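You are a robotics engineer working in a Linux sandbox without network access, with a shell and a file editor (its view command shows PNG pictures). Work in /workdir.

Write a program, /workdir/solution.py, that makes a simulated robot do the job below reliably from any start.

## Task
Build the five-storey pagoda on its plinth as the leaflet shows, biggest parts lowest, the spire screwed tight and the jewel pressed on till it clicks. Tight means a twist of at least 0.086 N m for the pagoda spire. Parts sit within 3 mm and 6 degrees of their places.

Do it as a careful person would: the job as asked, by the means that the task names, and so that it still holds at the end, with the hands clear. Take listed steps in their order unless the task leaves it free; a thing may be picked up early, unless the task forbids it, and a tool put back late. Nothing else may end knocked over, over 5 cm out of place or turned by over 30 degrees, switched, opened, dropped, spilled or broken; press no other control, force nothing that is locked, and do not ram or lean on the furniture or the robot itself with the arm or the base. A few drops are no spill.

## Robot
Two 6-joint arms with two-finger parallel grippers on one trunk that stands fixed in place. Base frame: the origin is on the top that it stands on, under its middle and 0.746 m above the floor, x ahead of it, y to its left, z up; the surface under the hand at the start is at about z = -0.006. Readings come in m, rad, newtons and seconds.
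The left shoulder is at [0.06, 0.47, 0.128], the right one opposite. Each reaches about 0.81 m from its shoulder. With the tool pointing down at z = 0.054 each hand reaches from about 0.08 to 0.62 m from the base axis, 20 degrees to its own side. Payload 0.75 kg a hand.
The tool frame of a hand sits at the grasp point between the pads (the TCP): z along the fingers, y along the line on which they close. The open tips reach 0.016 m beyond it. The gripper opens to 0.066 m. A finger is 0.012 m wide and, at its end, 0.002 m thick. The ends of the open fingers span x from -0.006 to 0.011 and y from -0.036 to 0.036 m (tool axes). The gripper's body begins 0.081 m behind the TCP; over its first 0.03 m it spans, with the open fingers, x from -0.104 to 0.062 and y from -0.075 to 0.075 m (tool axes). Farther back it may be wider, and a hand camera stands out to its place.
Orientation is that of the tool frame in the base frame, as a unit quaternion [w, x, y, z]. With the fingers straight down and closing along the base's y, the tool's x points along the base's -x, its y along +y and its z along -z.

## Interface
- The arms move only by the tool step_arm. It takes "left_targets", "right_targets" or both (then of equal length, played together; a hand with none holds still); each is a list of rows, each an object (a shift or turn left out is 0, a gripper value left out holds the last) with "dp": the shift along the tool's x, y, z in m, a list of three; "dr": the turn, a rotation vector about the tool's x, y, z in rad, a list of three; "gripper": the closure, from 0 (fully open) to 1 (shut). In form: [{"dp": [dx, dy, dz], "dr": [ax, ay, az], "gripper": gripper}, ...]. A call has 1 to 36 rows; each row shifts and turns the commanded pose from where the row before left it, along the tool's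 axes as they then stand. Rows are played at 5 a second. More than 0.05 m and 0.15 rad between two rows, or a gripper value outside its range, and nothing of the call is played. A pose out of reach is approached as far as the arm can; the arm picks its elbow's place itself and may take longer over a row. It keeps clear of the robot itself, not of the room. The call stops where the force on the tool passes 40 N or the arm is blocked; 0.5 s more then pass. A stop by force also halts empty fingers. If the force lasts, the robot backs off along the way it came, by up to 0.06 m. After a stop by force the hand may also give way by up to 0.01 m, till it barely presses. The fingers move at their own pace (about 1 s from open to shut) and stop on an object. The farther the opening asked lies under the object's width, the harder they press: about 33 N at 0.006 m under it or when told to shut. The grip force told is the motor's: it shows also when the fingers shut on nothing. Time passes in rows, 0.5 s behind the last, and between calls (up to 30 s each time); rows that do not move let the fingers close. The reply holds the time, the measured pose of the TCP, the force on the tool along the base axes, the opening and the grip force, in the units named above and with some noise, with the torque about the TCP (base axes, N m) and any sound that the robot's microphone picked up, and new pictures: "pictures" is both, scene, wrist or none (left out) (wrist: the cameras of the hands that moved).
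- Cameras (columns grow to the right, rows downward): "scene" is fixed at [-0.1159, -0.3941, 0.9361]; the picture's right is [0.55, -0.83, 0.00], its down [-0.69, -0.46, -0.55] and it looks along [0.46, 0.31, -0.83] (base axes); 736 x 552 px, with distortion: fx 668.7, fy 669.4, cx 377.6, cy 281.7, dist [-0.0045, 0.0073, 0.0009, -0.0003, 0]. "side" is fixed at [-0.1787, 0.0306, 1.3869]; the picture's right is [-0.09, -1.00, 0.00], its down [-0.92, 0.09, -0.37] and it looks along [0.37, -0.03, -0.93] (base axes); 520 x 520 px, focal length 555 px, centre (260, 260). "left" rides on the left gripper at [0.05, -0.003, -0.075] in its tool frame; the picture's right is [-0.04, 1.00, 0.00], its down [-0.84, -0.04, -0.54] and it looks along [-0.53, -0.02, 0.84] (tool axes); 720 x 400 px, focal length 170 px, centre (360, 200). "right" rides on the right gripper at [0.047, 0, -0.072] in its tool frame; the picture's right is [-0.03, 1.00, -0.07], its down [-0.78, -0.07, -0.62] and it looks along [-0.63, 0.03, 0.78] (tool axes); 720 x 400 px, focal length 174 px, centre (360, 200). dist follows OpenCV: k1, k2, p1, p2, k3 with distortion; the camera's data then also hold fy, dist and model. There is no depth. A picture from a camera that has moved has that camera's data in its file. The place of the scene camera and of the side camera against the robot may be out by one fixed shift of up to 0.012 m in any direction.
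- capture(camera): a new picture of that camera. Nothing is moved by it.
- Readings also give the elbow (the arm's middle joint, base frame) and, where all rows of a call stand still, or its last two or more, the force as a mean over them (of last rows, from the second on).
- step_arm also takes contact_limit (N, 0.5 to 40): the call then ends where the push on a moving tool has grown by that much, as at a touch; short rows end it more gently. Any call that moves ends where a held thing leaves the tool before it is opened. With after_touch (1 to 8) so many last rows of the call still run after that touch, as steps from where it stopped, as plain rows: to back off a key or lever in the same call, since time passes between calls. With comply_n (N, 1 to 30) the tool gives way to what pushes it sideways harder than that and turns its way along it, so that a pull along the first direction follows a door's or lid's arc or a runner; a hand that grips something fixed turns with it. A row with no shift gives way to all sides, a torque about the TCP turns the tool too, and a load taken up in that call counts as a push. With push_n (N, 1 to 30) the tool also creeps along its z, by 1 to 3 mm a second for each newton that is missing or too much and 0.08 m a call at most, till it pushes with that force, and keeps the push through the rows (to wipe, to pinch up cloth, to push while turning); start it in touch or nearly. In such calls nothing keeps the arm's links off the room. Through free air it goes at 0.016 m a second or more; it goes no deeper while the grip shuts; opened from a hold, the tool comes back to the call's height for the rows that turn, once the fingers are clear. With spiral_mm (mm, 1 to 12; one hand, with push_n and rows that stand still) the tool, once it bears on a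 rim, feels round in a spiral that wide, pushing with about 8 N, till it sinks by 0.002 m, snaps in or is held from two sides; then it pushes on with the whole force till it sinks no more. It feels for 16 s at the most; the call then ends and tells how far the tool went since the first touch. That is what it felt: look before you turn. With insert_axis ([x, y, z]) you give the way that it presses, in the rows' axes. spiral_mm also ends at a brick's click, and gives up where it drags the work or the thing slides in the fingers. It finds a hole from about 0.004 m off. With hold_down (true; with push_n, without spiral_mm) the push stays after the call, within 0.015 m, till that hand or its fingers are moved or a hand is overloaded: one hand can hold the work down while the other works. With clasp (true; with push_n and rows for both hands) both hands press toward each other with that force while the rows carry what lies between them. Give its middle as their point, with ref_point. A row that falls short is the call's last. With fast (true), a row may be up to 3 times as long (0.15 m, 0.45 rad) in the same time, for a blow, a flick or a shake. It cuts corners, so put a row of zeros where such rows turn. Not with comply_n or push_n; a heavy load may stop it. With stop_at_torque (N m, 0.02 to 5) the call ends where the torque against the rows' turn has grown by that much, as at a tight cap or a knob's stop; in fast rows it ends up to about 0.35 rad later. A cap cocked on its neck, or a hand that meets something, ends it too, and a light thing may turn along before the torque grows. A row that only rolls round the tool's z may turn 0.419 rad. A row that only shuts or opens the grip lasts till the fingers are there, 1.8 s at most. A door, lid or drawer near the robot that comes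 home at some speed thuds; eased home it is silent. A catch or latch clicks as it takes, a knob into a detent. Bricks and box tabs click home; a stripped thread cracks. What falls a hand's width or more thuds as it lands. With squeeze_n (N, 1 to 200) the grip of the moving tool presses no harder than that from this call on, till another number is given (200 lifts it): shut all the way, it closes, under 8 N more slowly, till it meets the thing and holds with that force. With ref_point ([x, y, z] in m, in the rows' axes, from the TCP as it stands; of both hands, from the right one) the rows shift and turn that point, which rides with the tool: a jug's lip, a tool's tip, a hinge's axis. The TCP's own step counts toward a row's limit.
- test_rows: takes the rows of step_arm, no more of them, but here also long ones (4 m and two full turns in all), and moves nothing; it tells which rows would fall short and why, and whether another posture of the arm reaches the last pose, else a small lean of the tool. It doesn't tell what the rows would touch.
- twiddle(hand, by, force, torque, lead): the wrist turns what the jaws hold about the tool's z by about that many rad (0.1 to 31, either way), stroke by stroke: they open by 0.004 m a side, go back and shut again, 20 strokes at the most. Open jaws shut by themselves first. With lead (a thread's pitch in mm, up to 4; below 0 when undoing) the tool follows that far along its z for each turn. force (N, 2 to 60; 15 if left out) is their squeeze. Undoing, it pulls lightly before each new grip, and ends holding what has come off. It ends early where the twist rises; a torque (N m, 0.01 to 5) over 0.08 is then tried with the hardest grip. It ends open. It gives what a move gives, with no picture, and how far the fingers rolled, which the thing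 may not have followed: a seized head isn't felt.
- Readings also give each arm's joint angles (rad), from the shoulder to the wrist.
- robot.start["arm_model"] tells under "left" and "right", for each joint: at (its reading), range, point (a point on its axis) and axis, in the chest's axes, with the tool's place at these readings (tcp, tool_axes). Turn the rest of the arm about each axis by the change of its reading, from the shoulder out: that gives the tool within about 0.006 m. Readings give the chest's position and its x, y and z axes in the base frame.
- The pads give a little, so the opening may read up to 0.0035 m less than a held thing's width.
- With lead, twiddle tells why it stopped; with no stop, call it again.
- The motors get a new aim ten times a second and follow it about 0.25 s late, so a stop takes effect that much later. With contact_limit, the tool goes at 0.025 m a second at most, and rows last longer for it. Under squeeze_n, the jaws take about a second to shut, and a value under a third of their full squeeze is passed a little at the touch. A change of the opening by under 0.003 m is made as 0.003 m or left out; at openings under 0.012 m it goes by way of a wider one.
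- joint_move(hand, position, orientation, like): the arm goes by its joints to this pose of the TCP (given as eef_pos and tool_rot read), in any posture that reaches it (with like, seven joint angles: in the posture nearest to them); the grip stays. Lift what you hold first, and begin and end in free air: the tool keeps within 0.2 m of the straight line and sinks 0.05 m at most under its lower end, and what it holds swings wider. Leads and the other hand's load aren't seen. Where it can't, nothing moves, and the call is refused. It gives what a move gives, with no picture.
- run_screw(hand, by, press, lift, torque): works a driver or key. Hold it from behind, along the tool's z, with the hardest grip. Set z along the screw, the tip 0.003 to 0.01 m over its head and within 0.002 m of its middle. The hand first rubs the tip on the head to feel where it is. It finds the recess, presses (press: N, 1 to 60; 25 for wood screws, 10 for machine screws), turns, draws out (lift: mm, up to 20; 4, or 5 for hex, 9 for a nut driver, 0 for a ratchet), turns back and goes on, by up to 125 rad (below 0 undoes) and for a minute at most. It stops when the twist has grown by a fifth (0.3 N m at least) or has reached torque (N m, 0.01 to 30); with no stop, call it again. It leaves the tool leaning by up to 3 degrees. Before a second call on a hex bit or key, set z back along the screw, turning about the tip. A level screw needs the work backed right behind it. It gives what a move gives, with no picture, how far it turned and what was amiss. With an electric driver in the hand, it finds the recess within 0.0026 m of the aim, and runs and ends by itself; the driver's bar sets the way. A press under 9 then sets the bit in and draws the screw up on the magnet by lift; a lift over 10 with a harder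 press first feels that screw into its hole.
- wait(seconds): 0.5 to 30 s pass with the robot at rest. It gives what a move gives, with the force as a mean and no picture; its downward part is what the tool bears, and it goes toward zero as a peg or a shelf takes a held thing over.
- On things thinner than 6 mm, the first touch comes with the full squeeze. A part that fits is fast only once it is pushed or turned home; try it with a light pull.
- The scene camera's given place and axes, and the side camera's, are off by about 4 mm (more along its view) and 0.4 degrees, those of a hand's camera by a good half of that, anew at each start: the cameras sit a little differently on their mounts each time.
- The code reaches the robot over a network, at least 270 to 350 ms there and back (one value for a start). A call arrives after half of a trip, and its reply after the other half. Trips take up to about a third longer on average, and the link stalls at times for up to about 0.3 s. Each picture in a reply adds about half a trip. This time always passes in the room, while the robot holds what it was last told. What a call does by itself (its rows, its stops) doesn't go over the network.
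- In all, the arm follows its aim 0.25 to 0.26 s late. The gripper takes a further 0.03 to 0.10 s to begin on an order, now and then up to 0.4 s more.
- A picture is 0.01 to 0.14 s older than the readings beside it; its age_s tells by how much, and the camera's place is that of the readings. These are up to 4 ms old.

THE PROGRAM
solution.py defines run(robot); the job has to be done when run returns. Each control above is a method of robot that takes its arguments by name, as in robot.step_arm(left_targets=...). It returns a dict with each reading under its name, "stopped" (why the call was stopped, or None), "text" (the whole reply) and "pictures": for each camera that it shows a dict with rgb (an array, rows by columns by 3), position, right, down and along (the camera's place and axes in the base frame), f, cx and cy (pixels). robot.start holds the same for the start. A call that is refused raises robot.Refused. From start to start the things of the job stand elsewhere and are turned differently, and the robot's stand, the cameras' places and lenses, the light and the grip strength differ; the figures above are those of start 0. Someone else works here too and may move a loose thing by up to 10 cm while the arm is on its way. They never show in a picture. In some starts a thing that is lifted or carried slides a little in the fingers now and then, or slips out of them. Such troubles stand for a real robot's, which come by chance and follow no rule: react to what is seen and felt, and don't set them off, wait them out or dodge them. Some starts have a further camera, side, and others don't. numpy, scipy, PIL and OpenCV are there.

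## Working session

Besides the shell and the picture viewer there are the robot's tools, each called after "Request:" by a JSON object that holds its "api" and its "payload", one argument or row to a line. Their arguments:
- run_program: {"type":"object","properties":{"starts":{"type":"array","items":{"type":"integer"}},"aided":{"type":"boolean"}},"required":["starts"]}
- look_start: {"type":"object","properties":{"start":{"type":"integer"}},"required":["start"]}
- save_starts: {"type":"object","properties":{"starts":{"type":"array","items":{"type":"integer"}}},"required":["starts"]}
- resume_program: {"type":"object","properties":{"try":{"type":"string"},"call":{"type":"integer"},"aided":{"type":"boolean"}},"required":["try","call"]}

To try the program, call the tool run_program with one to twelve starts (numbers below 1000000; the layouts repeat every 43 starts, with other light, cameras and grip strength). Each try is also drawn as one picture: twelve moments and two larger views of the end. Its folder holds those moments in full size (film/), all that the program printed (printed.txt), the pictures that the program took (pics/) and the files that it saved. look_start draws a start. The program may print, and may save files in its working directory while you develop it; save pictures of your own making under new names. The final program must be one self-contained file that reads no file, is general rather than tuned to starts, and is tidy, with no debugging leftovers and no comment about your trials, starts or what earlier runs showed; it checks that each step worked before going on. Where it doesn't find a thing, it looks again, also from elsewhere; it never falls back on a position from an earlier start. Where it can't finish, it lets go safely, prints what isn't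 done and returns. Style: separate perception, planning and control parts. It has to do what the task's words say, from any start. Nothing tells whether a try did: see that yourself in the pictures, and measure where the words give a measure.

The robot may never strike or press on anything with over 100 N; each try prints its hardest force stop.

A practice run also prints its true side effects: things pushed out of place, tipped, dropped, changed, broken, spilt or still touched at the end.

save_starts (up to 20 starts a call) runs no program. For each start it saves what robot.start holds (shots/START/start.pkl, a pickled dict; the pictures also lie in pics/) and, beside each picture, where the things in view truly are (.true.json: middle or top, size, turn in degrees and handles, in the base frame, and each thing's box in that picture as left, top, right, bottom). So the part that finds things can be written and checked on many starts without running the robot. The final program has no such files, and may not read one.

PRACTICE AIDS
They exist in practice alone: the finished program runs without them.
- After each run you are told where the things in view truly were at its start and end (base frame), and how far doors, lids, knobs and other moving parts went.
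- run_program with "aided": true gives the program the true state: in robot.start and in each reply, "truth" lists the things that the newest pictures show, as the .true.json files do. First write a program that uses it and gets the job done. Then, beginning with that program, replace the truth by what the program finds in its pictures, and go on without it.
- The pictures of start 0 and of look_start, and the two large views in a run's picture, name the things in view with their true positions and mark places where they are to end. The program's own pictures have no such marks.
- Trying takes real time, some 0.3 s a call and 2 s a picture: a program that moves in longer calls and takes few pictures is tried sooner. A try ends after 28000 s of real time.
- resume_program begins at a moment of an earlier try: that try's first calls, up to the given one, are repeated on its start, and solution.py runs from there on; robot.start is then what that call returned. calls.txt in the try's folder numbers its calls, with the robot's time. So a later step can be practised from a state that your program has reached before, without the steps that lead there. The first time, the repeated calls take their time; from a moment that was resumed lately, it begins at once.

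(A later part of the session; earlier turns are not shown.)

```bash
cd /workdir && cat src/60_job.py
```

```text
# ======================================================================================================
# The job: finding the parts
# ======================================================================================================

FAR, NEAR = 0.29, 0.14  # distances of the camera for a sweep and for a close look


def nearest_hand(place):
    return HANDS[int(place[1] < 0)]


def swerve(attempt):
    """An angle by which views differ from one attempt to the next."""
    return 40 * DEG * np.sin(2.4 * attempt)


class Scout:
    """Takes the cameras to where they find what is asked for."""

    LOOKOUTS = np.array(box((0.06, 0.2, 0.34, 0.48), (-0.48, -0.3, -0.1, 0.1, 0.3, 0.48), (0,)))
    STANDS = np.array(box(np.arange(0.3, 0.72, 0.012), np.arange(-0.3, 0.3, 0.02), np.arange(-30, 31, 4) * DEG))

    def __init__(self, body):
        self.body, self.estimate = body, body.estimate
        self.votes, self.surveyed = np.zeros(len(self.STANDS)), False
        self.kit = np.zeros(3)  # about where the small parts lay at first

    def glance(self, hand, *how, **more):
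        """A view that may be out of the arm's reach; then it gives None."""
        try:
            return self.body.view(hand, *how, **more)
        except Setback:
            return None

    def survey(self, attempt):
        """Finds the plinth, the leaflet, the boards and the parts, and learns the arms' errors on the way."""
        for hand in sorted(HANDS, key=lambda hand: -self.estimate.tool(hand)[2, 3]):
            self.body.park(hand)
        for hand, side in zip(HANDS, (1, -1)):
            self.calibrate(hand, side, attempt)
            for ahead in 0.08, 0.24, 0.38, 0.5:
                sight = self.glance(hand, [ahead, 0.28 * side, 0], FAR, side * max(0, 0.45 - ahead) * 3, 0)
                if sight:
                    self.note_leaflet(sight)
                    sight.take_stock()
                    for part in SPIRE, JEWEL:
                        if part not in self.estimate.values and (part is SPIRE or SPIRE in self.estimate.values):
                            sight.search([part])
                    sight.map_boards()
        self.kit = np.mean([self.estimate.middle(part) for part in self.estimate.known() if part.kind != "roof"], 0)
        for part in PARTS[:-1]:  # the jewel is in nobody's way, and is easier to find on a cleared table
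            if part not in self.estimate.values:
                self.find(part)
        self.surveyed = True

    def calibrate(self, hand, side, attempt):
        """Looks at the plinth from several sides. Its grey stone also tells the camera's colour cast."""
        body, estimate = self.body, self.estimate
        for ahead, across in box((0.28, 0.18, 0.38), (0.08, -0.03, 0.2)):
            sight = self.glance(hand, [ahead, across * side, 0], FAR, side * 50 * DEG + swerve(attempt))
            if sight:
                sight.fit_fingers()
                sight.search([PLINTH])
                if PLINTH in sight.seen:
                    break
        else:
            raise Setback("the plinth was not found")
        cast = STONE_COLOUR / np.median(sight.colours_of(STONE), 0)
        body.gains[hand] = body.gains[hand] * cast / cast.mean() ** 0.6
        warmths = [[body.table_warmths[hand]]]
        for aside, tilt, distance in (50 * side, 15, 0.22), (0, 40, 0.26), (-50 * side, 15, 0.22):
            sight = self.glance(hand, estimate.middle(PLINTH), distance, aside * DEG, tilt * DEG)
            if sight:
                sight.fit_fingers()
                sight.search([PLINTH])
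                self.votes += sight.leaflet_votes(self.STANDS)
                warmths.append(sight.table_warmths())
        body.table_warmths[hand] = np.median(np.concatenate(warmths))

    def note_leaflet(self, sight):
        self.votes += sight.leaflet_votes(self.STANDS)
        x, y, yaw = self.STANDS[self.votes.argmax()]
        self.estimate.fixtures["leaflet"] = LEAFLET, frame(turn(Z * yaw), [x, y, self.estimate.table])

    def find(self, part, attempt=0, last=None):
        """Looks for a loose part where it was last and then all over the table, closely at whatever may be it."""
        estimate, examined = self.estimate, np.zeros((0, 3))
        last = self.kit * [0.7, 1, 0] if last is None else last
        for place in [last, *sorted(self.LOOKOUTS, key=lambda place: norm(place - last))]:
            sight = self.glance(nearest_hand(place), place, FAR - 0.03 * (attempt % 3), swerve(attempt) * 2)
            if not sight:
                continue
            sight.take_stock()
            for spot in [] if part in sight.seen else sight.spots(part)[:3]:
                if part not in estimate.values and (norm(examined - spot, axis=1) > 0.03).all():
                    examined = np.vstack([examined, spot])
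                    self.examine(part, spot, attempt)
            if part in estimate.values:
                return

    def examine(self, part, spot, attempt):
        """Recognises a part afresh from close by, and takes a second view from another side."""
        self.estimate.forget(part)
        hand, distance, sightings = nearest_hand(spot), NEAR + 0.8 * part.shape.radius, 0
        for aside, tilt in np.array([(50, 25), (-50, 25), (0, 0)]) * DEG:
            sight = self.glance(hand, spot, distance, aside + swerve(attempt), tilt, focus=[part])
            if sight:
                sight.search([part])
                sight.map_boards()
                sightings += part in sight.seen
                if sightings != 1:
                    return

    def study(self, part, attempt):
        """Makes sure of a loose part's pose before a grip is chosen."""
        estimate = self.estimate
        last = estimate.middle(part) * [1, 1, 0] if part in estimate.values else None
        if last is not None:
            self.examine(part, last + Z * (estimate.table + 0.01), attempt)
        if part not in estimate.values:
            self.find(part, attempt, last)
        if part not in estimate.values:
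            raise Setback(f"the {part.name} was not found")
        if part is JEWEL:
            estimate.rest(part)

    def tower_views(self, attempt):
        """Looks at the tower's top from several sides, and seeks the tower where it isn't seen at once."""
        estimate = self.estimate
        for aside in np.array([35, -35, 0, 70]) * DEG:
            top = estimate.tower[-1]
            sight = self.glance(self.body.working or HANDS[0], estimate.seat()[:3, 3], 0.12 if top.round else 0.18,
                                aside + swerve(attempt), (45 if top.round else 25) * DEG, focus=[top])
            if sight:
                for part in [part for part in estimate.tower if not part.round][:-3:-1]:
                    if not set(estimate.tower) & set(sight.seen):
                        sight.search([part], estimate.tower)
                yield sight

    def check_tower(self, attempt, coming=None):
        """Counts what is on the tower: also the coming part if it sits there after all, but none that has left."""
        estimate, sightings = self.estimate, Counter()
        last = estimate.values.pop(coming, None)
        for sight in self.tower_views(attempt):
            sightings.update(list(sight.seen))
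            if coming:
                estimate.expect_on_tower(coming, spread(0.7, 1.5))
                sight.follow(coming, False)
                if coming in sight.seen and estimate.count_in(coming):
                    return
                estimate.forget(coming)
            if sightings[estimate.tower[-1]] > bool(coming):
                break
        if last is not None:
            estimate.locate(coming, last)
        if not any(sightings[part] for part in estimate.tower):
            raise Setback("the tower was not found")
        while not sightings[estimate.tower[-1]]:
            estimate.tower.pop()


# ======================================================================================================
# The job: building
# ======================================================================================================

class Stacker:
    """Takes a part from where it lies and puts it on the tower."""

    # Where a hole is felt for: ahead and sideways. The camera is least sure along its view.
    ASIDES = np.array([(0, 0), (0, 0), (1.4, 0), (-1.4, 0), (0, 1.2), (0, -1.2), (2.7, 0), (-2.7, 0)]) * MM

    def __init__(self, body, scout):
        self.body, self.scout, self.estimate = body, scout, body.estimate
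        self.lay = np.eye(4)  # how the part in the hand lay before
        self.snags = []

    def add(self, part, attempt):
        if attempt:
            self.scout.check_tower(attempt, part)
        if len(self.estimate.tower) != PARTS.index(part):
            return
        if attempt or part.round or part not in self.estimate.values:
            self.scout.study(part, attempt)
        pick = Planner(self.estimate, part, attempt, self.body.permits, self.snags).pick()
        if pick.hand is None:
            raise Setback(f"the fingers can't get at the {part.name}")
        self.take(part, pick, wary=attempt < 2)
        if pick.interim is None:
            self.put_on(part, pick.hand, attempt)
        else:
            self.lay_down(part, pick.hand, pick.interim @ pick.grip)

    def take(self, part, pick, wary):
        body, estimate, arm = self.body, self.estimate, self.body.arms[pick.hand]
        hover = 0.009 if part.round else 0.002  # the tips feel their way down from here

        def goal(back=0.0):
            return shift(Z * min(back, hover) / 2) @ stance(estimate, part) @ pick.grip @ shift(-back * Z)

        def check(strictly):
            sight = body.look(pick.hand, [part])
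            if strictly:
                sight.take_stock()
            if (strictly and part not in sight.seen) or norm(untwist(inverse(planned) @ goal()) * TWIST_LEVERS) > 0.03:
                raise Setback(f"the {part.name} is not where it was")
            joints = estimate.joints_for(pick.hand, goal())
            if joints is None or Surroundings(estimate, pick.hand, [part]).clearance(joints, pick.gap) < -MM:
                raise Setback(f"the way to the {part.name} is no longer free")

        planned = goal()
        arm.open_to(pick.gap)
        body.bring(pick.hand, goal() @ STAND_OFF)
        check(True)
        arm.glide(goal(0.015), 0.01)
        arm.settle(goal(0.015), leeway(1.5, 3, 1, 1), tries=2)
        check(wary)
        arm.glide(shift(hover * Z) @ goal(), 0.004)
        if part.round:
            arm.settle(shift(hover * Z) @ goal(), leeway(0.8, 2, 1.2, 1.5), PAD_MIDDLE, tries=3)
            arm.lower(goal(), PAD_MIDDLE, MM, 0.0035)
        else:
            arm.settle(goal(), leeway(1, 1, 1.2, 1.5), PAD_MIDDLE)
        if norm(arm.miss(goal(), PAD_MIDDLE)[:3]) > (3 if part.round else 4.5) * MM:
            self.snags += [apply(arm.tool, TIP_CORNERS.mean(0) + Y * side * pick.gap / 2) for side in (-1, 1)]
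            arm.glide(shift(0.012 * Z) @ arm.tool, 0.004, free=False)
            raise Setback(f"the fingers didn't get down to the {part.name}")
        self.lay = stance(estimate, part)
        along_pads = untwist(inverse(arm.tool) @ goal()) * [1, 0, 1, 0, 1, 0]
        arm.open_to(0)
        excess, allowed = arm.gap + 1.1 * MM - part.hold_width * estimate.scale, (3 if part.round else 1.8) * MM
        if excess < -allowed or (excess > allowed and pick.interim is None):
            raise Setback(f"the fingers shut to {arm.gap / MM:.0f} mm, which doesn't suit the {part.name}")
        estimate.attach(part, pick.hand, twist(along_pads) @ inverse(pick.grip), spread([0.7, 0.3, 0.7], [1, 1.5, 0.7]))
        arm.glide(lifted(arm.tool), 0.008)
        body.look(pick.hand, [part])

    def put_on(self, part, hand, attempt):
        body, estimate, arm = self.body, self.estimate, self.body.arms[hand]

        def goal(height=0.0, aside=(0, 0)):
            tool = estimate.seat(yaw) @ inverse(estimate.values[part])
            return shift(turn(Z * (heading(tool[:, 1]) - np.pi / 2)) @ [*aside, height]) @ tool

        def check(*focus):
            if body.look(hand, focus).misses_tower() and attempt % 3 < 2:
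                raise Setback("the tower is not where it was")

        cost, yaw = Planner(estimate, part, attempt).seat(hand, inverse(estimate.values[part]))
        if cost == np.inf:
            raise Setback(f"the {part.name} can't go on the tower as it is held")
        peg = peg_height(estimate)
        body.bring(hand, Surroundings(estimate, hand, HANDS).peek(goal(peg + 0.025), body.pictures[hand]))
        check(part, estimate.tower[-1])
        for aside in self.ASIDES:
            arm.glide(goal(peg + 0.014), 0.012)
            arm.glide(goal(peg + 0.005), 0.004)
            arm.settle(goal(peg + 0.004), leeway(1, 2, 0.6, 0.6), estimate.values[part])
            check(part)
            arm.settle(goal(peg + 0.002, aside), leeway(0.5, 1.5, 0.9, 0.9), estimate.values[part])
            left = arm.lower(goal(0, aside), estimate.values[part], peg - 0.004, 0.002)
            if left < peg - 0.004:
                left = arm.lower(goal(0, aside), estimate.values[part], part.proud + 0.8 * MM, 0.005)
            if not part.proud + 2.2 * MM < left < peg + 0.004:
                break
            estimate.shake_tower()
        if left > part.proud + 2.2 * MM:
            raise Setback(f"the {part.name} didn't go on")
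        self.let_go(part, hand)
        estimate.shake_tower()
        if part not in body.look(hand, [part]).seen or not estimate.count_in(part):
            raise Setback(f"the {part.name} wasn't seen to sit on the tower")

    def let_go(self, part, hand):
        arm = self.body.arms[hand]
        self.estimate.release(part, spread(1, 1.5))
        arm.open_to(arm.gap + (0.022 if part.round else 0.016))
        arm.glide(arm.tool @ STAND_OFF, 0.008)

    def lay_down(self, part, hand, goal):
        arm = self.body.arms[hand]
        self.body.bring(hand, lifted(goal))
        arm.glide(shift(0.008 * Z) @ goal, 0.008)
        arm.lower(goal, PAD_MIDDLE, -0.004, 0.0025)
        self.let_go(part, hand)

    def free_hands(self):
        """After a setback: lays down what a hand holds, or else opens it and draws it back."""
        for hand, arm in self.body.arms.items():
            part = self.estimate.held_by(hand)
            if part:
                arm.glide(shift(0.03 * Z) @ arm.tool, 0.006)
                grip = inverse(self.estimate.values[part])
                places = Planner(self.estimate, part).resting_places(hand, grip, self.lay)
                self.lay_down(part, hand, next(places, self.lay) @ grip)
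            elif hand == self.body.working:
                arm.open_to(arm.gap + 0.016)
                arm.glide(arm.tool @ STAND_OFF, 0.01)


class Finisher:
    """Screws the spire tight, squares the tower up again and presses the jewel home."""

    SNUG_TORQUE, TIGHT_TORQUE = 0.06, 0.11  # N m, beyond the joints' friction
    SLIPPING_TORQUE = 0.19  # N m, as read, with that friction in it
    HARDEST_PRESS = 33  # N

    def __init__(self, body, scout):
        self.body, self.scout, self.estimate = body, scout, body.estimate
        self.snug = self.square = self.inspected = False

    def expect(self, part, attempt):
        if attempt:
            self.scout.check_tower(attempt)
        if part not in self.estimate.tower:
            raise Setback(f"the {part.name} is no longer on the tower")

    def straddle(self, attempt):
        """Brings open fingers round the spire from the side."""
        self.expect(SPIRE, attempt)
        estimate, strokes = self.estimate, Planner(self.estimate, SPIRE, attempt).strokes()
        if strokes is None:
            raise Setback("no hand can turn the spire where it stands")
        arm = self.body.arms[strokes.hand]
        arm.open_to(0.048)
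        self.body.bring(strokes.hand, self.beside(strokes))
        if SPIRE not in self.body.look(strokes.hand, [SPIRE]).seen:
            raise Setback("the spire is not where it was")
        arm.glide(screwing_pose(estimate, strokes.middle, strokes.tilt), 0.012)
        return strokes

    def beside(self, strokes):
        return (shift(turn(Z * strokes.middle) @ [-0.045, 0, 0.01])
                @ screwing_pose(self.estimate, strokes.middle, strokes.tilt))

    def swing(self, strokes, to, **options):
        """Swings the tool round the spire's axis to the heading `to`."""
        arm, estimate = self.body.arms[strokes.hand], self.estimate
        now = strokes.middle + wrap(heading(arm.tool[:, 1]) - np.pi / 2 - strokes.middle)
        path = [estimate.joints_for(strokes.hand, screwing_pose(estimate, yaw, strokes.tilt))
                for yaw in np.linspace(now, to, int(abs(to - now) / (5 * DEG)) + 2)[1:]]
        return arm.follow([joints for joints in path if joints is not None], 0.04, **options)

    def stroke(self, strokes, headings, torque):
        """Grips the spire at the first heading, turns it through the others and lets go. Tells whether it resisted."""
        arm = self.body.arms[strokes.hand]
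        self.swing(strokes, headings[0])
        arm.settle(shift(MM * Z) @ screwing_pose(self.estimate, headings[0], strokes.tilt), leeway(1.5, 2, 2, 5),
                   PAD_MIDDLE, tries=2)
        arm.open_to(0)
        if abs(arm.gap - SPIRE.hold_width) > 4 * MM:
            raise Setback("the fingers missed the spire")
        reply = [self.swing(strokes, to, free=False, stop_at_torque=torque) for to in headings[1:]][-1]
        arm.open_to(0.045)
        return bool(reply["stopped"]) or reply[f"{strokes.hand}_wrist_torque"][2] > self.SLIPPING_TORQUE

    def withdraw(self, strokes):
        self.swing(strokes, strokes.middle)
        self.body.arms[strokes.hand].glide(self.beside(strokes), 0.015)

    def watch(self, hand, winding=None):
        """Looks at the tower after a stroke, expecting its top roof to be wound by some angle."""
        if winding is None:
            self.estimate.shake_tower()
        else:
            self.estimate.wind_tower(winding)
        self.estimate.loosen(SPIRE, spread([0, 0, 0.7], 0))
        if not set(self.estimate.tower) & set(self.body.look(hand).seen):
            raise Setback("the tower is not where it was")

    def run_down(self, strokes):
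        """Turns the spire in long strokes till it resists."""
        for count in range(int(7 * 360 * DEG / (strokes.first - strokes.last))):
            resisted = self.stroke(strokes, (strokes.first, strokes.last), self.SNUG_TORQUE)
            if resisted or count % 4 == 0:
                self.watch(strokes.hand, -7 * DEG if self.estimate.winding(ROOFS[-1]) > -3 * DEG else None)
            if resisted:
                self.snug = self.estimate.daylight(SPIRE) < 0.6 * MM
                return
        self.withdraw(strokes)
        raise Setback("the spire keeps turning")

    def tighten(self, attempt):
        """Once the spire is snug only short strokes follow, so that it can't roll far in slipping fingers. It is
        tight when it has resisted twice, or has outlasted more strokes than the thread that was left could take."""
        strokes, resisted = self.straddle(attempt), 0
        for _ in range(8):
            if not self.snug:
                self.run_down(strokes)
            for count in range(18):
                resisted += self.stroke(strokes, strokes.middle + np.array([17, -17]) * DEG, self.TIGHT_TORQUE)
                self.snug |= resisted > 0
                self.watch(strokes.hand)
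                if resisted == 2 or (count and not self.snug):
                    break
            if self.snug:
                self.estimate.fastened.add(SPIRE)
                self.snug = self.square = False
                break
        self.withdraw(strokes)

    def twist_left(self):
        return max(abs(self.estimate.winding(roof)) for roof in ROOFS)

    def square_up(self, attempt):
        """Screwing winds the storeys round within their play. The upper joints give first, so the spire is turned
        back too far, to reach the lower ones, and is then rocked to the middle."""
        strokes = self.straddle(attempt)
        windings = np.r_[self.estimate.winding(ROOFS[-1]), np.array([6.5, -3, 0]) * DEG]
        self.stroke(strokes, strokes.middle + windings, self.SNUG_TORQUE)
        self.withdraw(strokes)
        self.watch(strokes.hand, 0.0)
        self.square = self.twist_left() < (3.6 + 0.1 * attempt ** 2) * DEG

    def inspect(self, attempt):
        self.estimate.shake_tower()
        self.scout.check_tower(attempt)
        self.square = self.twist_left() < min(4.8 + 0.4 * attempt, 6) * DEG
        self.inspected = self.square and JEWEL in self.estimate.tower

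    def press_jewel(self, attempt):
        """Presses on the jewel's tip with the backs of the shut fingers, harder and harder till it clicks."""
        self.expect(JEWEL, attempt)
        body, estimate = self.body, self.estimate
        cost, hand, yaw = Planner(estimate, JEWEL, attempt).press()
        if cost == np.inf:
            raise Setback("no hand can press on the jewel where it stands")
        arm = body.arms[hand]

        def goal(height=0.0):
            return shift(height * Z) @ pressing_pose(estimate, yaw)

        arm.open_to(0.04)
        body.bring(hand, goal(0.02) @ shift(-0.03 * Z))
        if not {SPIRE, JEWEL} & set(body.look(hand, [SPIRE]).seen):
            raise Setback("the spire is not where it was")
        arm.open_to(0)
        arm.glide(goal(0.012), 0.008)
        arm.settle(goal(0.006), leeway(0.8, 2, 1.5, 1.5), PRESS_POINT, 4)
        arm.sounds = ""
        arm.lower(goal(), PRESS_POINT, -0.006, 0.002)
        for _ in range(16):
            if "snap" in arm.sounds or "click" in arm.sounds:
                estimate.fastened.add(JEWEL)
            if JEWEL in estimate.fastened or arm.lift > self.HARDEST_PRESS or arm.miss(goal(), PRESS_POINT)[2] > 0.006:
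                break
            arm.press(goal(), PRESS_POINT, 3)
        arm.glide(goal(0.015), 0.004, free=False)
        arm.glide(arm.tool @ STAND_OFF, 0.015)


class Job:
    """Works through the leaflet's steps, trying each again after a setback."""

    TRIES = 9

    def __init__(self, robot):
        self.body = Body(robot)
        self.scout = Scout(self.body)
        self.stacker, self.finisher = Stacker(self.body, self.scout), Finisher(self.body, self.scout)

    def open_steps(self):
        estimate, finisher = self.body.estimate, self.finisher
        adding = [(part in estimate.tower, f"put the {part.name} on", functools.partial(self.stacker.add, part))
                  for part in PARTS[1:]]
        steps = [(self.scout.surveyed, "find the parts", self.scout.survey), *adding[:-1],
                 (SPIRE in estimate.fastened, "screw the spire tight", finisher.tighten),
                 (finisher.square, "square the storeys up", finisher.square_up), adding[-1],
                 (JEWEL in estimate.fastened, "press the jewel till it clicks", finisher.press_jewel),
                 (finisher.inspected, "inspect the pagoda", finisher.inspect)]
        return [(name, action) for done, name, action in steps if not done]

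    def attempt(self, name, action, *arguments):
        try:
            action(*arguments)
        except Setback as setback:
            print(f"Trying to {name}: {setback}.")
            return False
        return True

    def work(self):
        tries = Counter()
        while self.open_steps() and tries[self.open_steps()[0][0]] < self.TRIES:
            name, action = self.open_steps()[0]
            if self.body.estimate.holders or not self.attempt(name, action, tries[name]):
                self.attempt("free the hands", self.stacker.free_hands)
            tries[name] += 1
        if self.body.working:
            self.attempt("clear the hands", self.body.park, self.body.working)
        left = [name for name, _ in self.open_steps()]
        print("Not done: " + "; ".join(left) + "." if left else "The pagoda is built.")


def run(robot):
    Job(robot).work()
```

```bash
cd /workdir && cat src/50_control.py; cat dev/harness.py
```

```text
# ======================================================================================================
# Control
# ======================================================================================================

class Setback(Exception):
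    """A step did not work out."""


def leeway(side_mm, up_mm, tilt_deg, yaw_deg):
    return np.array([side_mm * MM, side_mm * MM, up_mm * MM, tilt_deg * DEG, tilt_deg * DEG, yaw_deg * DEG])


def timing(length, pace):
    """How far along a way each row gets, speeding up to `pace` metres a row and slowing down again."""
    for count in itertools.count(2):
        steps = np.minimum(pace, 0.003 + 0.007 * np.minimum(np.arange(count), np.arange(count)[::-1]))
        if steps.sum() >= length:
            return np.cumsum(steps) * length / steps.sum()


class Arm:
    """Drives one arm. Rows move a commanded pose, which each joint follows only across a band of slack."""

    HALF_SLACK = np.array([3.2, 10, 4.5, 1.5, 2, 2]) * 1e-3
    FRICTION = np.array([0.07, 0.4, 0.38, 0.04, 0.06, 0.04])  # N m, as it shows in the force readings
    STIFFNESS = np.array([85, 300, 230, 85, 200, 20])  # N m a radian
    ROW_LIMITS = 0.049, 0.149
    SHIFT_SCATTER, TURN_SCATTER = 0.3 * MM, 3e-3  # of where a call lands; the second only if its rows turn

    def __init__(self, robot, estimate, hand):
        self.robot, self.estimate, self.hand = robot, estimate, hand
        self.link = estimate.links[hand]
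        self.command = self.link.forward(self.joints)
        self.slack = self.HALF_SLACK.copy()
        self.slack_cov = np.array([np.diag([0.01, 0.25 * half]) ** 2 for half in self.slack])  # middle, half width
        self.random = np.random.default_rng(0)
        self.lift, self.sounds = 0.0, ""

    @property
    def joints(self):
        return self.estimate.joints[self.hand]

    @property
    def tool(self):
        return self.estimate.tool(self.hand)

    @property
    def gap(self):
        return self.estimate.gaps[self.hand]

    @property
    def bearing(self):
        """How hard something pushes the tool up, beyond what the joints' friction can account for."""
        pose, slopes = self.link.jacobian(self.joints)
        return self.lift - np.abs(np.linalg.solve(slopes, np.r_[pose[2, :3], 0, 0, 0])) @ self.FRICTION

    def ask(self, control, rows, **options):
        try:
            return control(**{f"{self.hand}_targets": rows}, **options)
        except self.robot.Refused as refusal:
            raise Setback(f"a call was refused ({refusal})") from refusal

    def call(self, rows, **options):
        reply = self.ask(self.robot.step_arm, rows, **options)
        self.estimate.read(reply)
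        self.lift = reply[f"{self.hand}_ft_force"][2]
        self.sounds += reply.get("heard") or ""
        reply["cut short"] = bool(reply["stopped"]) or "out of reach" in reply["text"]
        if reply["cut short"]:
            self.anchor()
        load = self.estimate.held_by(self.hand)
        if load and self.gap < 0.8 * load.hold_width - 2 * MM:
            self.estimate.release(load, spread(20, 30))
            raise Setback(f"the {load.name} slipped out of the fingers")
        return reply

    def anchor(self):
        """After a call that was cut short, the command stands about where the arm does."""
        self.command = self.link.forward(self.joints)
        self.slack_cov[:, 0, 0] = 0.01 ** 2

    def lead(self):
        """How far the command is ahead of each joint, and the joints' answer to a twist of the tool."""
        pose, slopes = self.link.jacobian(self.joints)
        answer = np.linalg.inv(slopes)
        return answer @ untwist(inverse(pose) @ self.command), answer

    def play(self, poses, free=True, **options):
        """Commands a list of poses, one for each row. A move through free air teaches the slack."""
        before, rows = self.joints, []
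        for pose in poses:
            count = int(max(norm(untwist(inverse(self.command) @ pose).reshape(2, 3), axis=1) / self.ROW_LIMITS)) + 1
            for left in range(count, 0, -1):
                step = (untwist(inverse(self.command) @ pose) / left).round(4)
                self.command = self.command @ twist(step)
                rows.append({"dp": step[:3].tolist(), "dr": step[3:].tolist()})
        for first in range(0, len(rows), 36):
            reply = self.call(rows[first:first + 36], **options)
            if reply["cut short"]:
                return reply
        if free and self.bearing < 2.5:
            self.learn(self.joints - before, free, any(any(row["dr"]) for row in rows))
        return reply

    def learn(self, moved, ways, turned):
        """A joint that was dragged has come to rest at the trailing edge of its band."""
        lead, answer = self.lead()
        if ways is True:
            ways = np.where(np.abs(moved) > 0.0012, np.sign(moved), np.sign(lead) * (np.abs(lead) > self.slack))
        scatter = (answer ** 2 @ np.repeat([self.SHIFT_SCATTER, self.TURN_SCATTER * turned], 3) ** 2) + 0.0005 ** 2
        self.slack_cov += np.diag([0.004, 0.001]) ** 2 * min(1, moved @ moved + 0.01)
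        middles = np.zeros(6)
        for i in np.flatnonzero(ways):
            slope = np.array([-1, ways[i]])
            gain = self.slack_cov[i] @ slope / (slope @ self.slack_cov[i] @ slope + scatter[i])
            middles[i], growth = gain * (lead[i] - ways[i] * self.slack[i])
            self.slack[i] = np.clip(self.slack[i] + growth, 0.3 * self.HALF_SLACK[i], 2 * self.HALF_SLACK[i])
            self.slack_cov[i] -= np.outer(gain, slope @ self.slack_cov[i])
        self.command = self.command @ twist(np.linalg.solve(answer, middles))

    def follow(self, path, pace, free=True, **options):
        """Goes through a list of joint angles at about `pace` metres a row, easing in and out."""
        before = self.joints
        path = np.array([before, *path])
        marks = np.r_[0, np.cumsum(norm(np.diff(path, axis=0) * JOINT_LEVERS, axis=1) + 1e-9)]
        targets = np.array([np.interp(timing(marks[-1], pace), marks, column) for column in path.T]).T
        changes = np.diff(np.vstack([before, targets]), axis=0)
        ways = np.sign(changes) * (np.ptp(path, axis=0) > 0.0015)
        return self.play([self.link.forward(aim) for aim in targets + ways * self.slack],
                         free and tuple(ways[-1]), **options)

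    def glide(self, goal, pace, **options):
        """Takes the tool along a straight line, as far as the arm reaches."""
        start, path = self.tool, [self.joints]
        count = int(norm(untwist(inverse(start) @ goal) * TWIST_LEVERS) / 0.01) + 1
        for share in np.arange(1, count + 1) / count:
            joints = self.estimate.joints_for(self.hand, between(start, goal, share))
            if joints is None or not self.link.allows(joints, 0.02) or np.abs(joints - path[-1]).max() > 1:
                break
            path.append(joints)
        return self.follow(path, pace, **options)

    def miss(self, goal, carried):
        """How far a frame that rides on the tool is from where the goal would put it, along the base axes."""
        now = self.tool @ carried
        return adjoint(frame(now[:3, :3])) @ untwist(inverse(now) @ goal @ carried)

    def nudge(self, goal, carried, allowed, free=True):
        """One small shift without a turn: the one that the slack model expects to land nearest to the goal."""
        lead, answer = self.lead()
        miss = self.miss(goal, carried) / allowed
        slopes = (adjoint(frame((self.tool @ carried)[:3, :3]) @ inverse(carried)) @ np.linalg.inv(answer)
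                  / allowed[:, None])
        chance = self.random.normal(size=(12, 15))
        chance = np.vstack([chance, -chance])
        bands = np.einsum("jab,njb->nja", np.linalg.cholesky(self.slack_cov), chance[:, 3:].reshape(-1, 6, 2))
        slack, best = np.abs(self.slack + bands[..., 1]), np.zeros((1, 3))
        lead = np.clip(lead + bands[..., 0], -slack, slack) + chance[:, :3] * self.SHIFT_SCATTER @ answer[:, :3].T
        for width in 0.008, 0.003, 0.001, 0.0004:
            steps = (best + width * self.random.normal(size=(1000 // len(best), *best.shape))).reshape(-1, 3)
            leads = lead + (steps @ answer[:, :3].T)[:, None]
            left = miss - (leads - np.clip(leads, -slack, slack)) @ slopes.T
            best = steps[np.argsort((left ** 2).mean((1, 2)) + 200 * (steps ** 2).sum(1))[:10]]
        return self.play([self.command @ shift(best[0] * share) for share in (0.6, 1)], free)

    def settle(self, goal, allowed, carried=np.eye(4), tries=5):
        """Corrects until a frame that rides on the tool is within `allowed` (a twist in base axes), or is borne."""
        for _ in range(tries):
            miss = self.miss(goal, carried) / allowed
            if max(norm(miss[:3]), norm(miss[3:])) < 1 or self.bearing > 2.5:
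                return
            if norm(miss[3:]) < 1:
                self.nudge(goal, carried, allowed)
            else:
                self.glide(goal, 0.005)

    def lower(self, goal, carried, lowest, step):
        """Goes straight down over a goal, step by step, till something bears the tool or it is at the height
        `lowest`. Gives the height over the goal that is left."""
        height = -self.miss(goal, carried)[2]
        for _ in range(int((height - lowest) / step) + 8):
            if height < lowest:
                break
            aim = shift(Z * max(lowest - 0.0015, height - step)) @ goal
            reply = self.nudge(aim, carried, leeway(0.5, 0.8, 1.2, 1.2), free=False)
            before, height = height, -self.miss(goal, carried)[2]
            if reply["cut short"] or self.bearing > (1.8 if before - height < 0.7 * MM else 6):
                break
        return height

    def press(self, goal, carried, more):
        """Presses down harder by `more` newtons, and stays over the goal while the joints give."""
        slopes = adjoint(frame((self.tool @ carried)[:3, :3]) @ inverse(carried)) @ self.link.jacobian(self.joints)[1]
        change = (0.8 * np.linalg.solve(slopes, self.miss(goal, carried) * [1, 1, 0, 1, 1, 1])
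                  - more * slopes[2] / self.STIFFNESS)
        aim = self.link.solve(self.command)
        return self.play([self.link.forward(aim + change * share) for share in (0.5, 1)], free=False)

    def permits(self, goal):
        """Asks the robot whether it would let the tool go to a pose, with the fingers as they are."""
        target = self.estimate.joints_for(self.hand, goal)
        if target is None:
            return False
        poses = [self.command, *map(self.link.forward, np.linspace(self.joints, target, 4)[1:])]
        steps = [untwist(inverse(before) @ after).tolist() for before, after in zip(poses, poses[1:])]
        reply = self.ask(self.robot.test_rows, [{"dp": step[:3], "dr": step[3:]} for step in steps])
        return "fall short" not in reply["text"]

    def open_to(self, gap):
        return self.call([{"gripper": float(np.clip(1 - gap / FULL_GAP, 0, 1))}])


class Body:
    """Both arms with their cameras. One arm works at a time while the other waits out of its way."""

    def __init__(self, robot):
        self.estimate = Estimate(robot.start)
        self.arms = {hand: Arm(robot, self.estimate, hand) for hand in HANDS}
        self.pictures = {hand: Picture(robot.start["pictures"][hand]) for hand in HANDS}
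        self.gains, self.table_warmths, self.working = {}, dict.fromkeys(HANDS, 0.5), None
        for hand, picture in self.pictures.items():
            colours = Sight(self.estimate, hand, picture).colours_of(FINGER)
            self.gains[hand] = FINGER_COLOUR / colours[colours.sum(1) <= np.percentile(colours.sum(1), 60)].mean(0)

    def look(self, hand, focus=()):
        """Takes a picture and follows the known parts in it. Those in `focus` may have moved."""
        shot = self.arms[hand].call([{}], pictures="wrist")["pictures"][hand]
        self.estimate.let_slide(hand)
        sight = Sight(self.estimate, hand, Picture(shot, self.gains[hand], self.table_warmths[hand]))
        sight.follow_all(focus)
        return sight

    def permits(self, hand, tool, gap):
        """Whether the robot lets a hand come to a pose near the arm's own foot, with a little to spare."""
        arm = self.arms[hand]
        inward = (arm.link.foot - tool[:3, 3]) * [1, 1, 0]
        if norm(inward) > 0.27:
            return True
        if abs(arm.gap - gap) > 0.004:
            arm.open_to(gap)
        return arm.permits(shift(0.004 * unit(inward)) @ tool)

    def travel(self, hand, joints):
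        if joints is None:
            raise Setback(f"the {hand} arm can't reach there")
        if self.working == other_hand(hand):
            self.park(self.working)
        self.working = hand
        path = Surroundings(self.estimate, hand).route(joints)
        if path is None:
            raise Setback(f"the {hand} arm has no clear way")
        if self.arms[hand].follow(path, 0.022 if self.estimate.held_by(hand) else 0.032)["stopped"]:
            raise Setback(f"the {hand} arm was stopped on its way")

    def bring(self, hand, tool):
        self.travel(hand, self.estimate.joints_for(hand, tool))

    def park(self, hand):
        link = self.estimate.links[hand]
        self.travel(hand, link.solve(frame(pointing(0), link.shoulder + [0.24, 0, 0.14])))
        self.working = None

    def view(self, hand, target, distance, aside=0.0, tilt=10 * DEG, focus=()):
        """Looks at a target from some distance, turned by `aside` from the way out from the shoulder."""
        around = Surroundings(self.estimate, hand, HANDS)
        self.travel(hand, around.viewpoint(np.array(target), distance, around.outward(target) + aside, tilt,
                                           lowest=min(0.11, 0.45 * distance)))
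        if self.arms[hand].gap < 0.05 and not self.estimate.held_by(hand):
            self.arms[hand].open_to(FULL_GAP)
        return self.look(hand, focus)
from rig import *
import gzip,traceback,resource
PX=[None]
def say(*a):
    px=PX[0]; print(' ',*a,file=px.f,flush=True); print(px.n,*a,file=open('say.txt','a'))
def err(E,p):
    T=PX[0].T
    if tname(p) not in T or p not in E.values: return ''
    t=T[tname(p)]; return '%s%s %.0f/%d'%(short(p),((E.middle(p)-t['centre'])*1000).round(1),angle(E.pose(p)[:3,2],Z)/DEG,t['tilt'])
def wrapm(cls,name,after=None,before=None):
    f=getattr(cls,name)
    def g(s,*a,**k):
        if before: before(s,*a,**k)
        r=f(s,*a,**k)
        if after: after(s,r,*a,**k)
        return r
    g.__name__=name; setattr(cls,name,g)
def seen(S): return ' '.join('%s:%d/%d'%(short(p),q*10,c) for p,(q,c) in S.seen.items())
def pre_follow(S,focus=()):
    pic=S.picture; px=PX[0]
    with gzip.open('v%03d.pk'%px.n,'wb',1) as f:
        shot=dict(px.last['pictures'][S.hand]); g=pic.rgb.reshape(-1,3).sum(0,dtype=float)/shot['rgb'].reshape(-1,3).sum(0); shot['rgb']=cv2.imencode('.png',shot['rgb'])[1]
        pickle.dump((S.estimate,S.hand,shot,g,pic.table_warmth,focus),f)
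def post_follow(S,r,focus=()): say('look',S.hand[0],seen(S),'|',*[err(S.estimate,p)+('' if p in S.seen else ' UNSEEN') for p in focus])
wrapm(Sight,'follow_all',post_follow,pre_follow)
wrapm(Sight,'search',lambda S,r,parts,doubted=(): say('search',*[err(S.estimate,p) or short(p) for p in parts if p in S.seen],'| not',*[short(p) for p in parts if p not in S.seen]))
wrapm(Arm,'settle',lambda A,r,goal,al,carried=np.eye(4),tries=5: say('settle',(A.miss(goal,carried)*1000).round(1),'b %.1f'%A.bearing))
wrapm(Arm,'lower',lambda A,r,goal,carried,*a: say('lower',(A.miss(goal,carried)*1000).round(1),'b %.1f'%A.bearing))
wrapm(Arm,'press',lambda A,r,goal,carried,*a: say('press',(A.miss(goal,carried)*1000).round(1),A.lift,A.sounds))
wrapm(Planner,'pick',lambda P,k: say('pick',k.hand and (round(k.cost,1),k.hand,round(np.arctan2(-k.grip[2,0],-k.grip[2,2])/DEG),round(k.gap*1000),k.interim is not None and k.interim[:3,3])))
wrapm(Arm,'permits',lambda A,r,g: say('permits',r))
wrapm(Finisher,'inspect',lambda s,r,*a: say('inspect',*tw(s.estimate)))
wrapm(Planner,'strokes',lambda P,k: say('strokes',k and (k.hand,np.array(k[1:])/DEG)))
wrapm(Stacker,'take',lambda s,r,part,pick,**k: say('held',(untwist(s.estimate.values[part]@pick.grip)*1000).round(1),'gap',round((s.estimate.gaps[pick.hand]-part.hold_width*s.estimate.scale)*1000,1)))
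def tw(E):
    T=PX[0].T; return np.round([E.winding(p)/DEG for p in ROOFS]),[round(wrap(T[tname(p)]['yaw']-T['pagoda plinth']['yaw'],90)) for p in PARTS[1:11] if T],T and (T['pagoda plinth']['yaw'],T['pagoda spire']['yaw'],T['pagoda spire']['foot_top_z']),'h %.1f'%((E.pose(SPIRE)[2,3]-E.pose(ROOFS[4])[2,3]-ROOFS[4].seat*E.scale)*1000)
wrapm(Finisher,'stroke',lambda s,r,k,h,t: say('stroke',np.diff(h)/DEG,t,r))
wrapm(Finisher,'watch',lambda s,r,*a: say('watch',*tw(s.estimate)))
def post_survey(s,r,*a):
    E=s.estimate; say('scale %.3f'%E.scale,s.body.gains,s.body.table_warmths,*[err(E,p)+';' for p in PARTS]); L=E.fixtures['leaflet'][1]; say('leaflet',apply(L,X*.096),heading(L[:,0])/DEG-90,PX[0].T.get('pagoda leaflet'))
wrapm(Scout,'survey',post_survey)
def pre_attempt(s,name,action,*a):
    say('STEP',name,*a,'t',PX[0].__dict__.get('last',{}).get('time_s')); pickle.dump((PX[0],(s,)),gzip.open('c%03d.ck'%PX[0].n,'wb',1))
    if STOP[0] and STOP[0] in name: raise KeyboardInterrupt
wrapm(Job,'attempt',None,pre_attempt)
STOP=[None]
def lprint(*a): say('PRINT',*a); print(PX[0].n,*[str(x)[-70:] for x in a])
lib.print=lprint
def go(robot,ck=None,stop=None):
    STOP[0]=stop; t0=time.time()
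    if ck:
        px,(job,)=pickle.load(gzip.open('/workdir/runs/'+ck+'.ck')); n,T=px.n,px.T; px.__init__(robot); px.n=n; px.T={**T,**px.T}; PX[0]=px
    else: PX[0]=px=Proxy(robot); job=Job(px)
    try: job.work()
    except KeyboardInterrupt: pass
    except Exception: say(traceback.format_exc()); print(traceback.format_exc()[-300:])
    print(px.n,'calls %.0f min cpu %.0f s %d MB'%((time.time()-t0)/60,time.process_time(),resource.getrusage(0).ru_maxrss/1000))
```

```bash
cd /workdir && ls runs/039_start96 | head -20; cat runs/039_start96/printed.txt | head -30; wc runs/039_start96/say.txt runs/039_start96/trace.txt
```

```text
c000.ck
c035.ck
c064.ck
c097.ck
c1054.ck
c1056.ck
c1128.ck
c1130.ck
c1211.ck
c1213.ck
c128.ck
c1287.ck
c1289.ck
c167.ck
c175.ck
c177.ck
c191.ck
c193.ck
c234.ck
c278.ck
175 ng to put the medium storey on: the medium storey is not where it was.
191 ng to put the medium storey on: the medium storey is not where it was.
432 Trying to put the spire on: the spire slipped out of the fingers.
598 Trying to put the spire on: the spire didn't go on.
627 Trying to put the spire on: the spire is not where it was.
653 Trying to put the spire on: the spire is not where it was.
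741 ying to put the smallest storey on: the smallest storey was not found.
823 ying to put the smallest storey on: the smallest storey was not found.
900 ying to put the smallest storey on: the smallest storey was not found.
977 ying to put the smallest storey on: the smallest storey was not found.
1054 ying to put the smallest storey on: the smallest storey was not found.
1128 ying to put the smallest storey on: the smallest storey was not found.
1211 ying to put the smallest storey on: the smallest storey was not found.
1287 ying to put the smallest storey on: the smallest storey was not found.
1290  put the jewel on; press the jewel till it clicks; inspect the pagoda.
1290 calls 56 min cpu 226 s 242 MB
   893   7160  34933 runs/039_start96/say.txt
  2183  31202 181932 runs/039_start96/trace.txt
  3076  38362 216865 total
```

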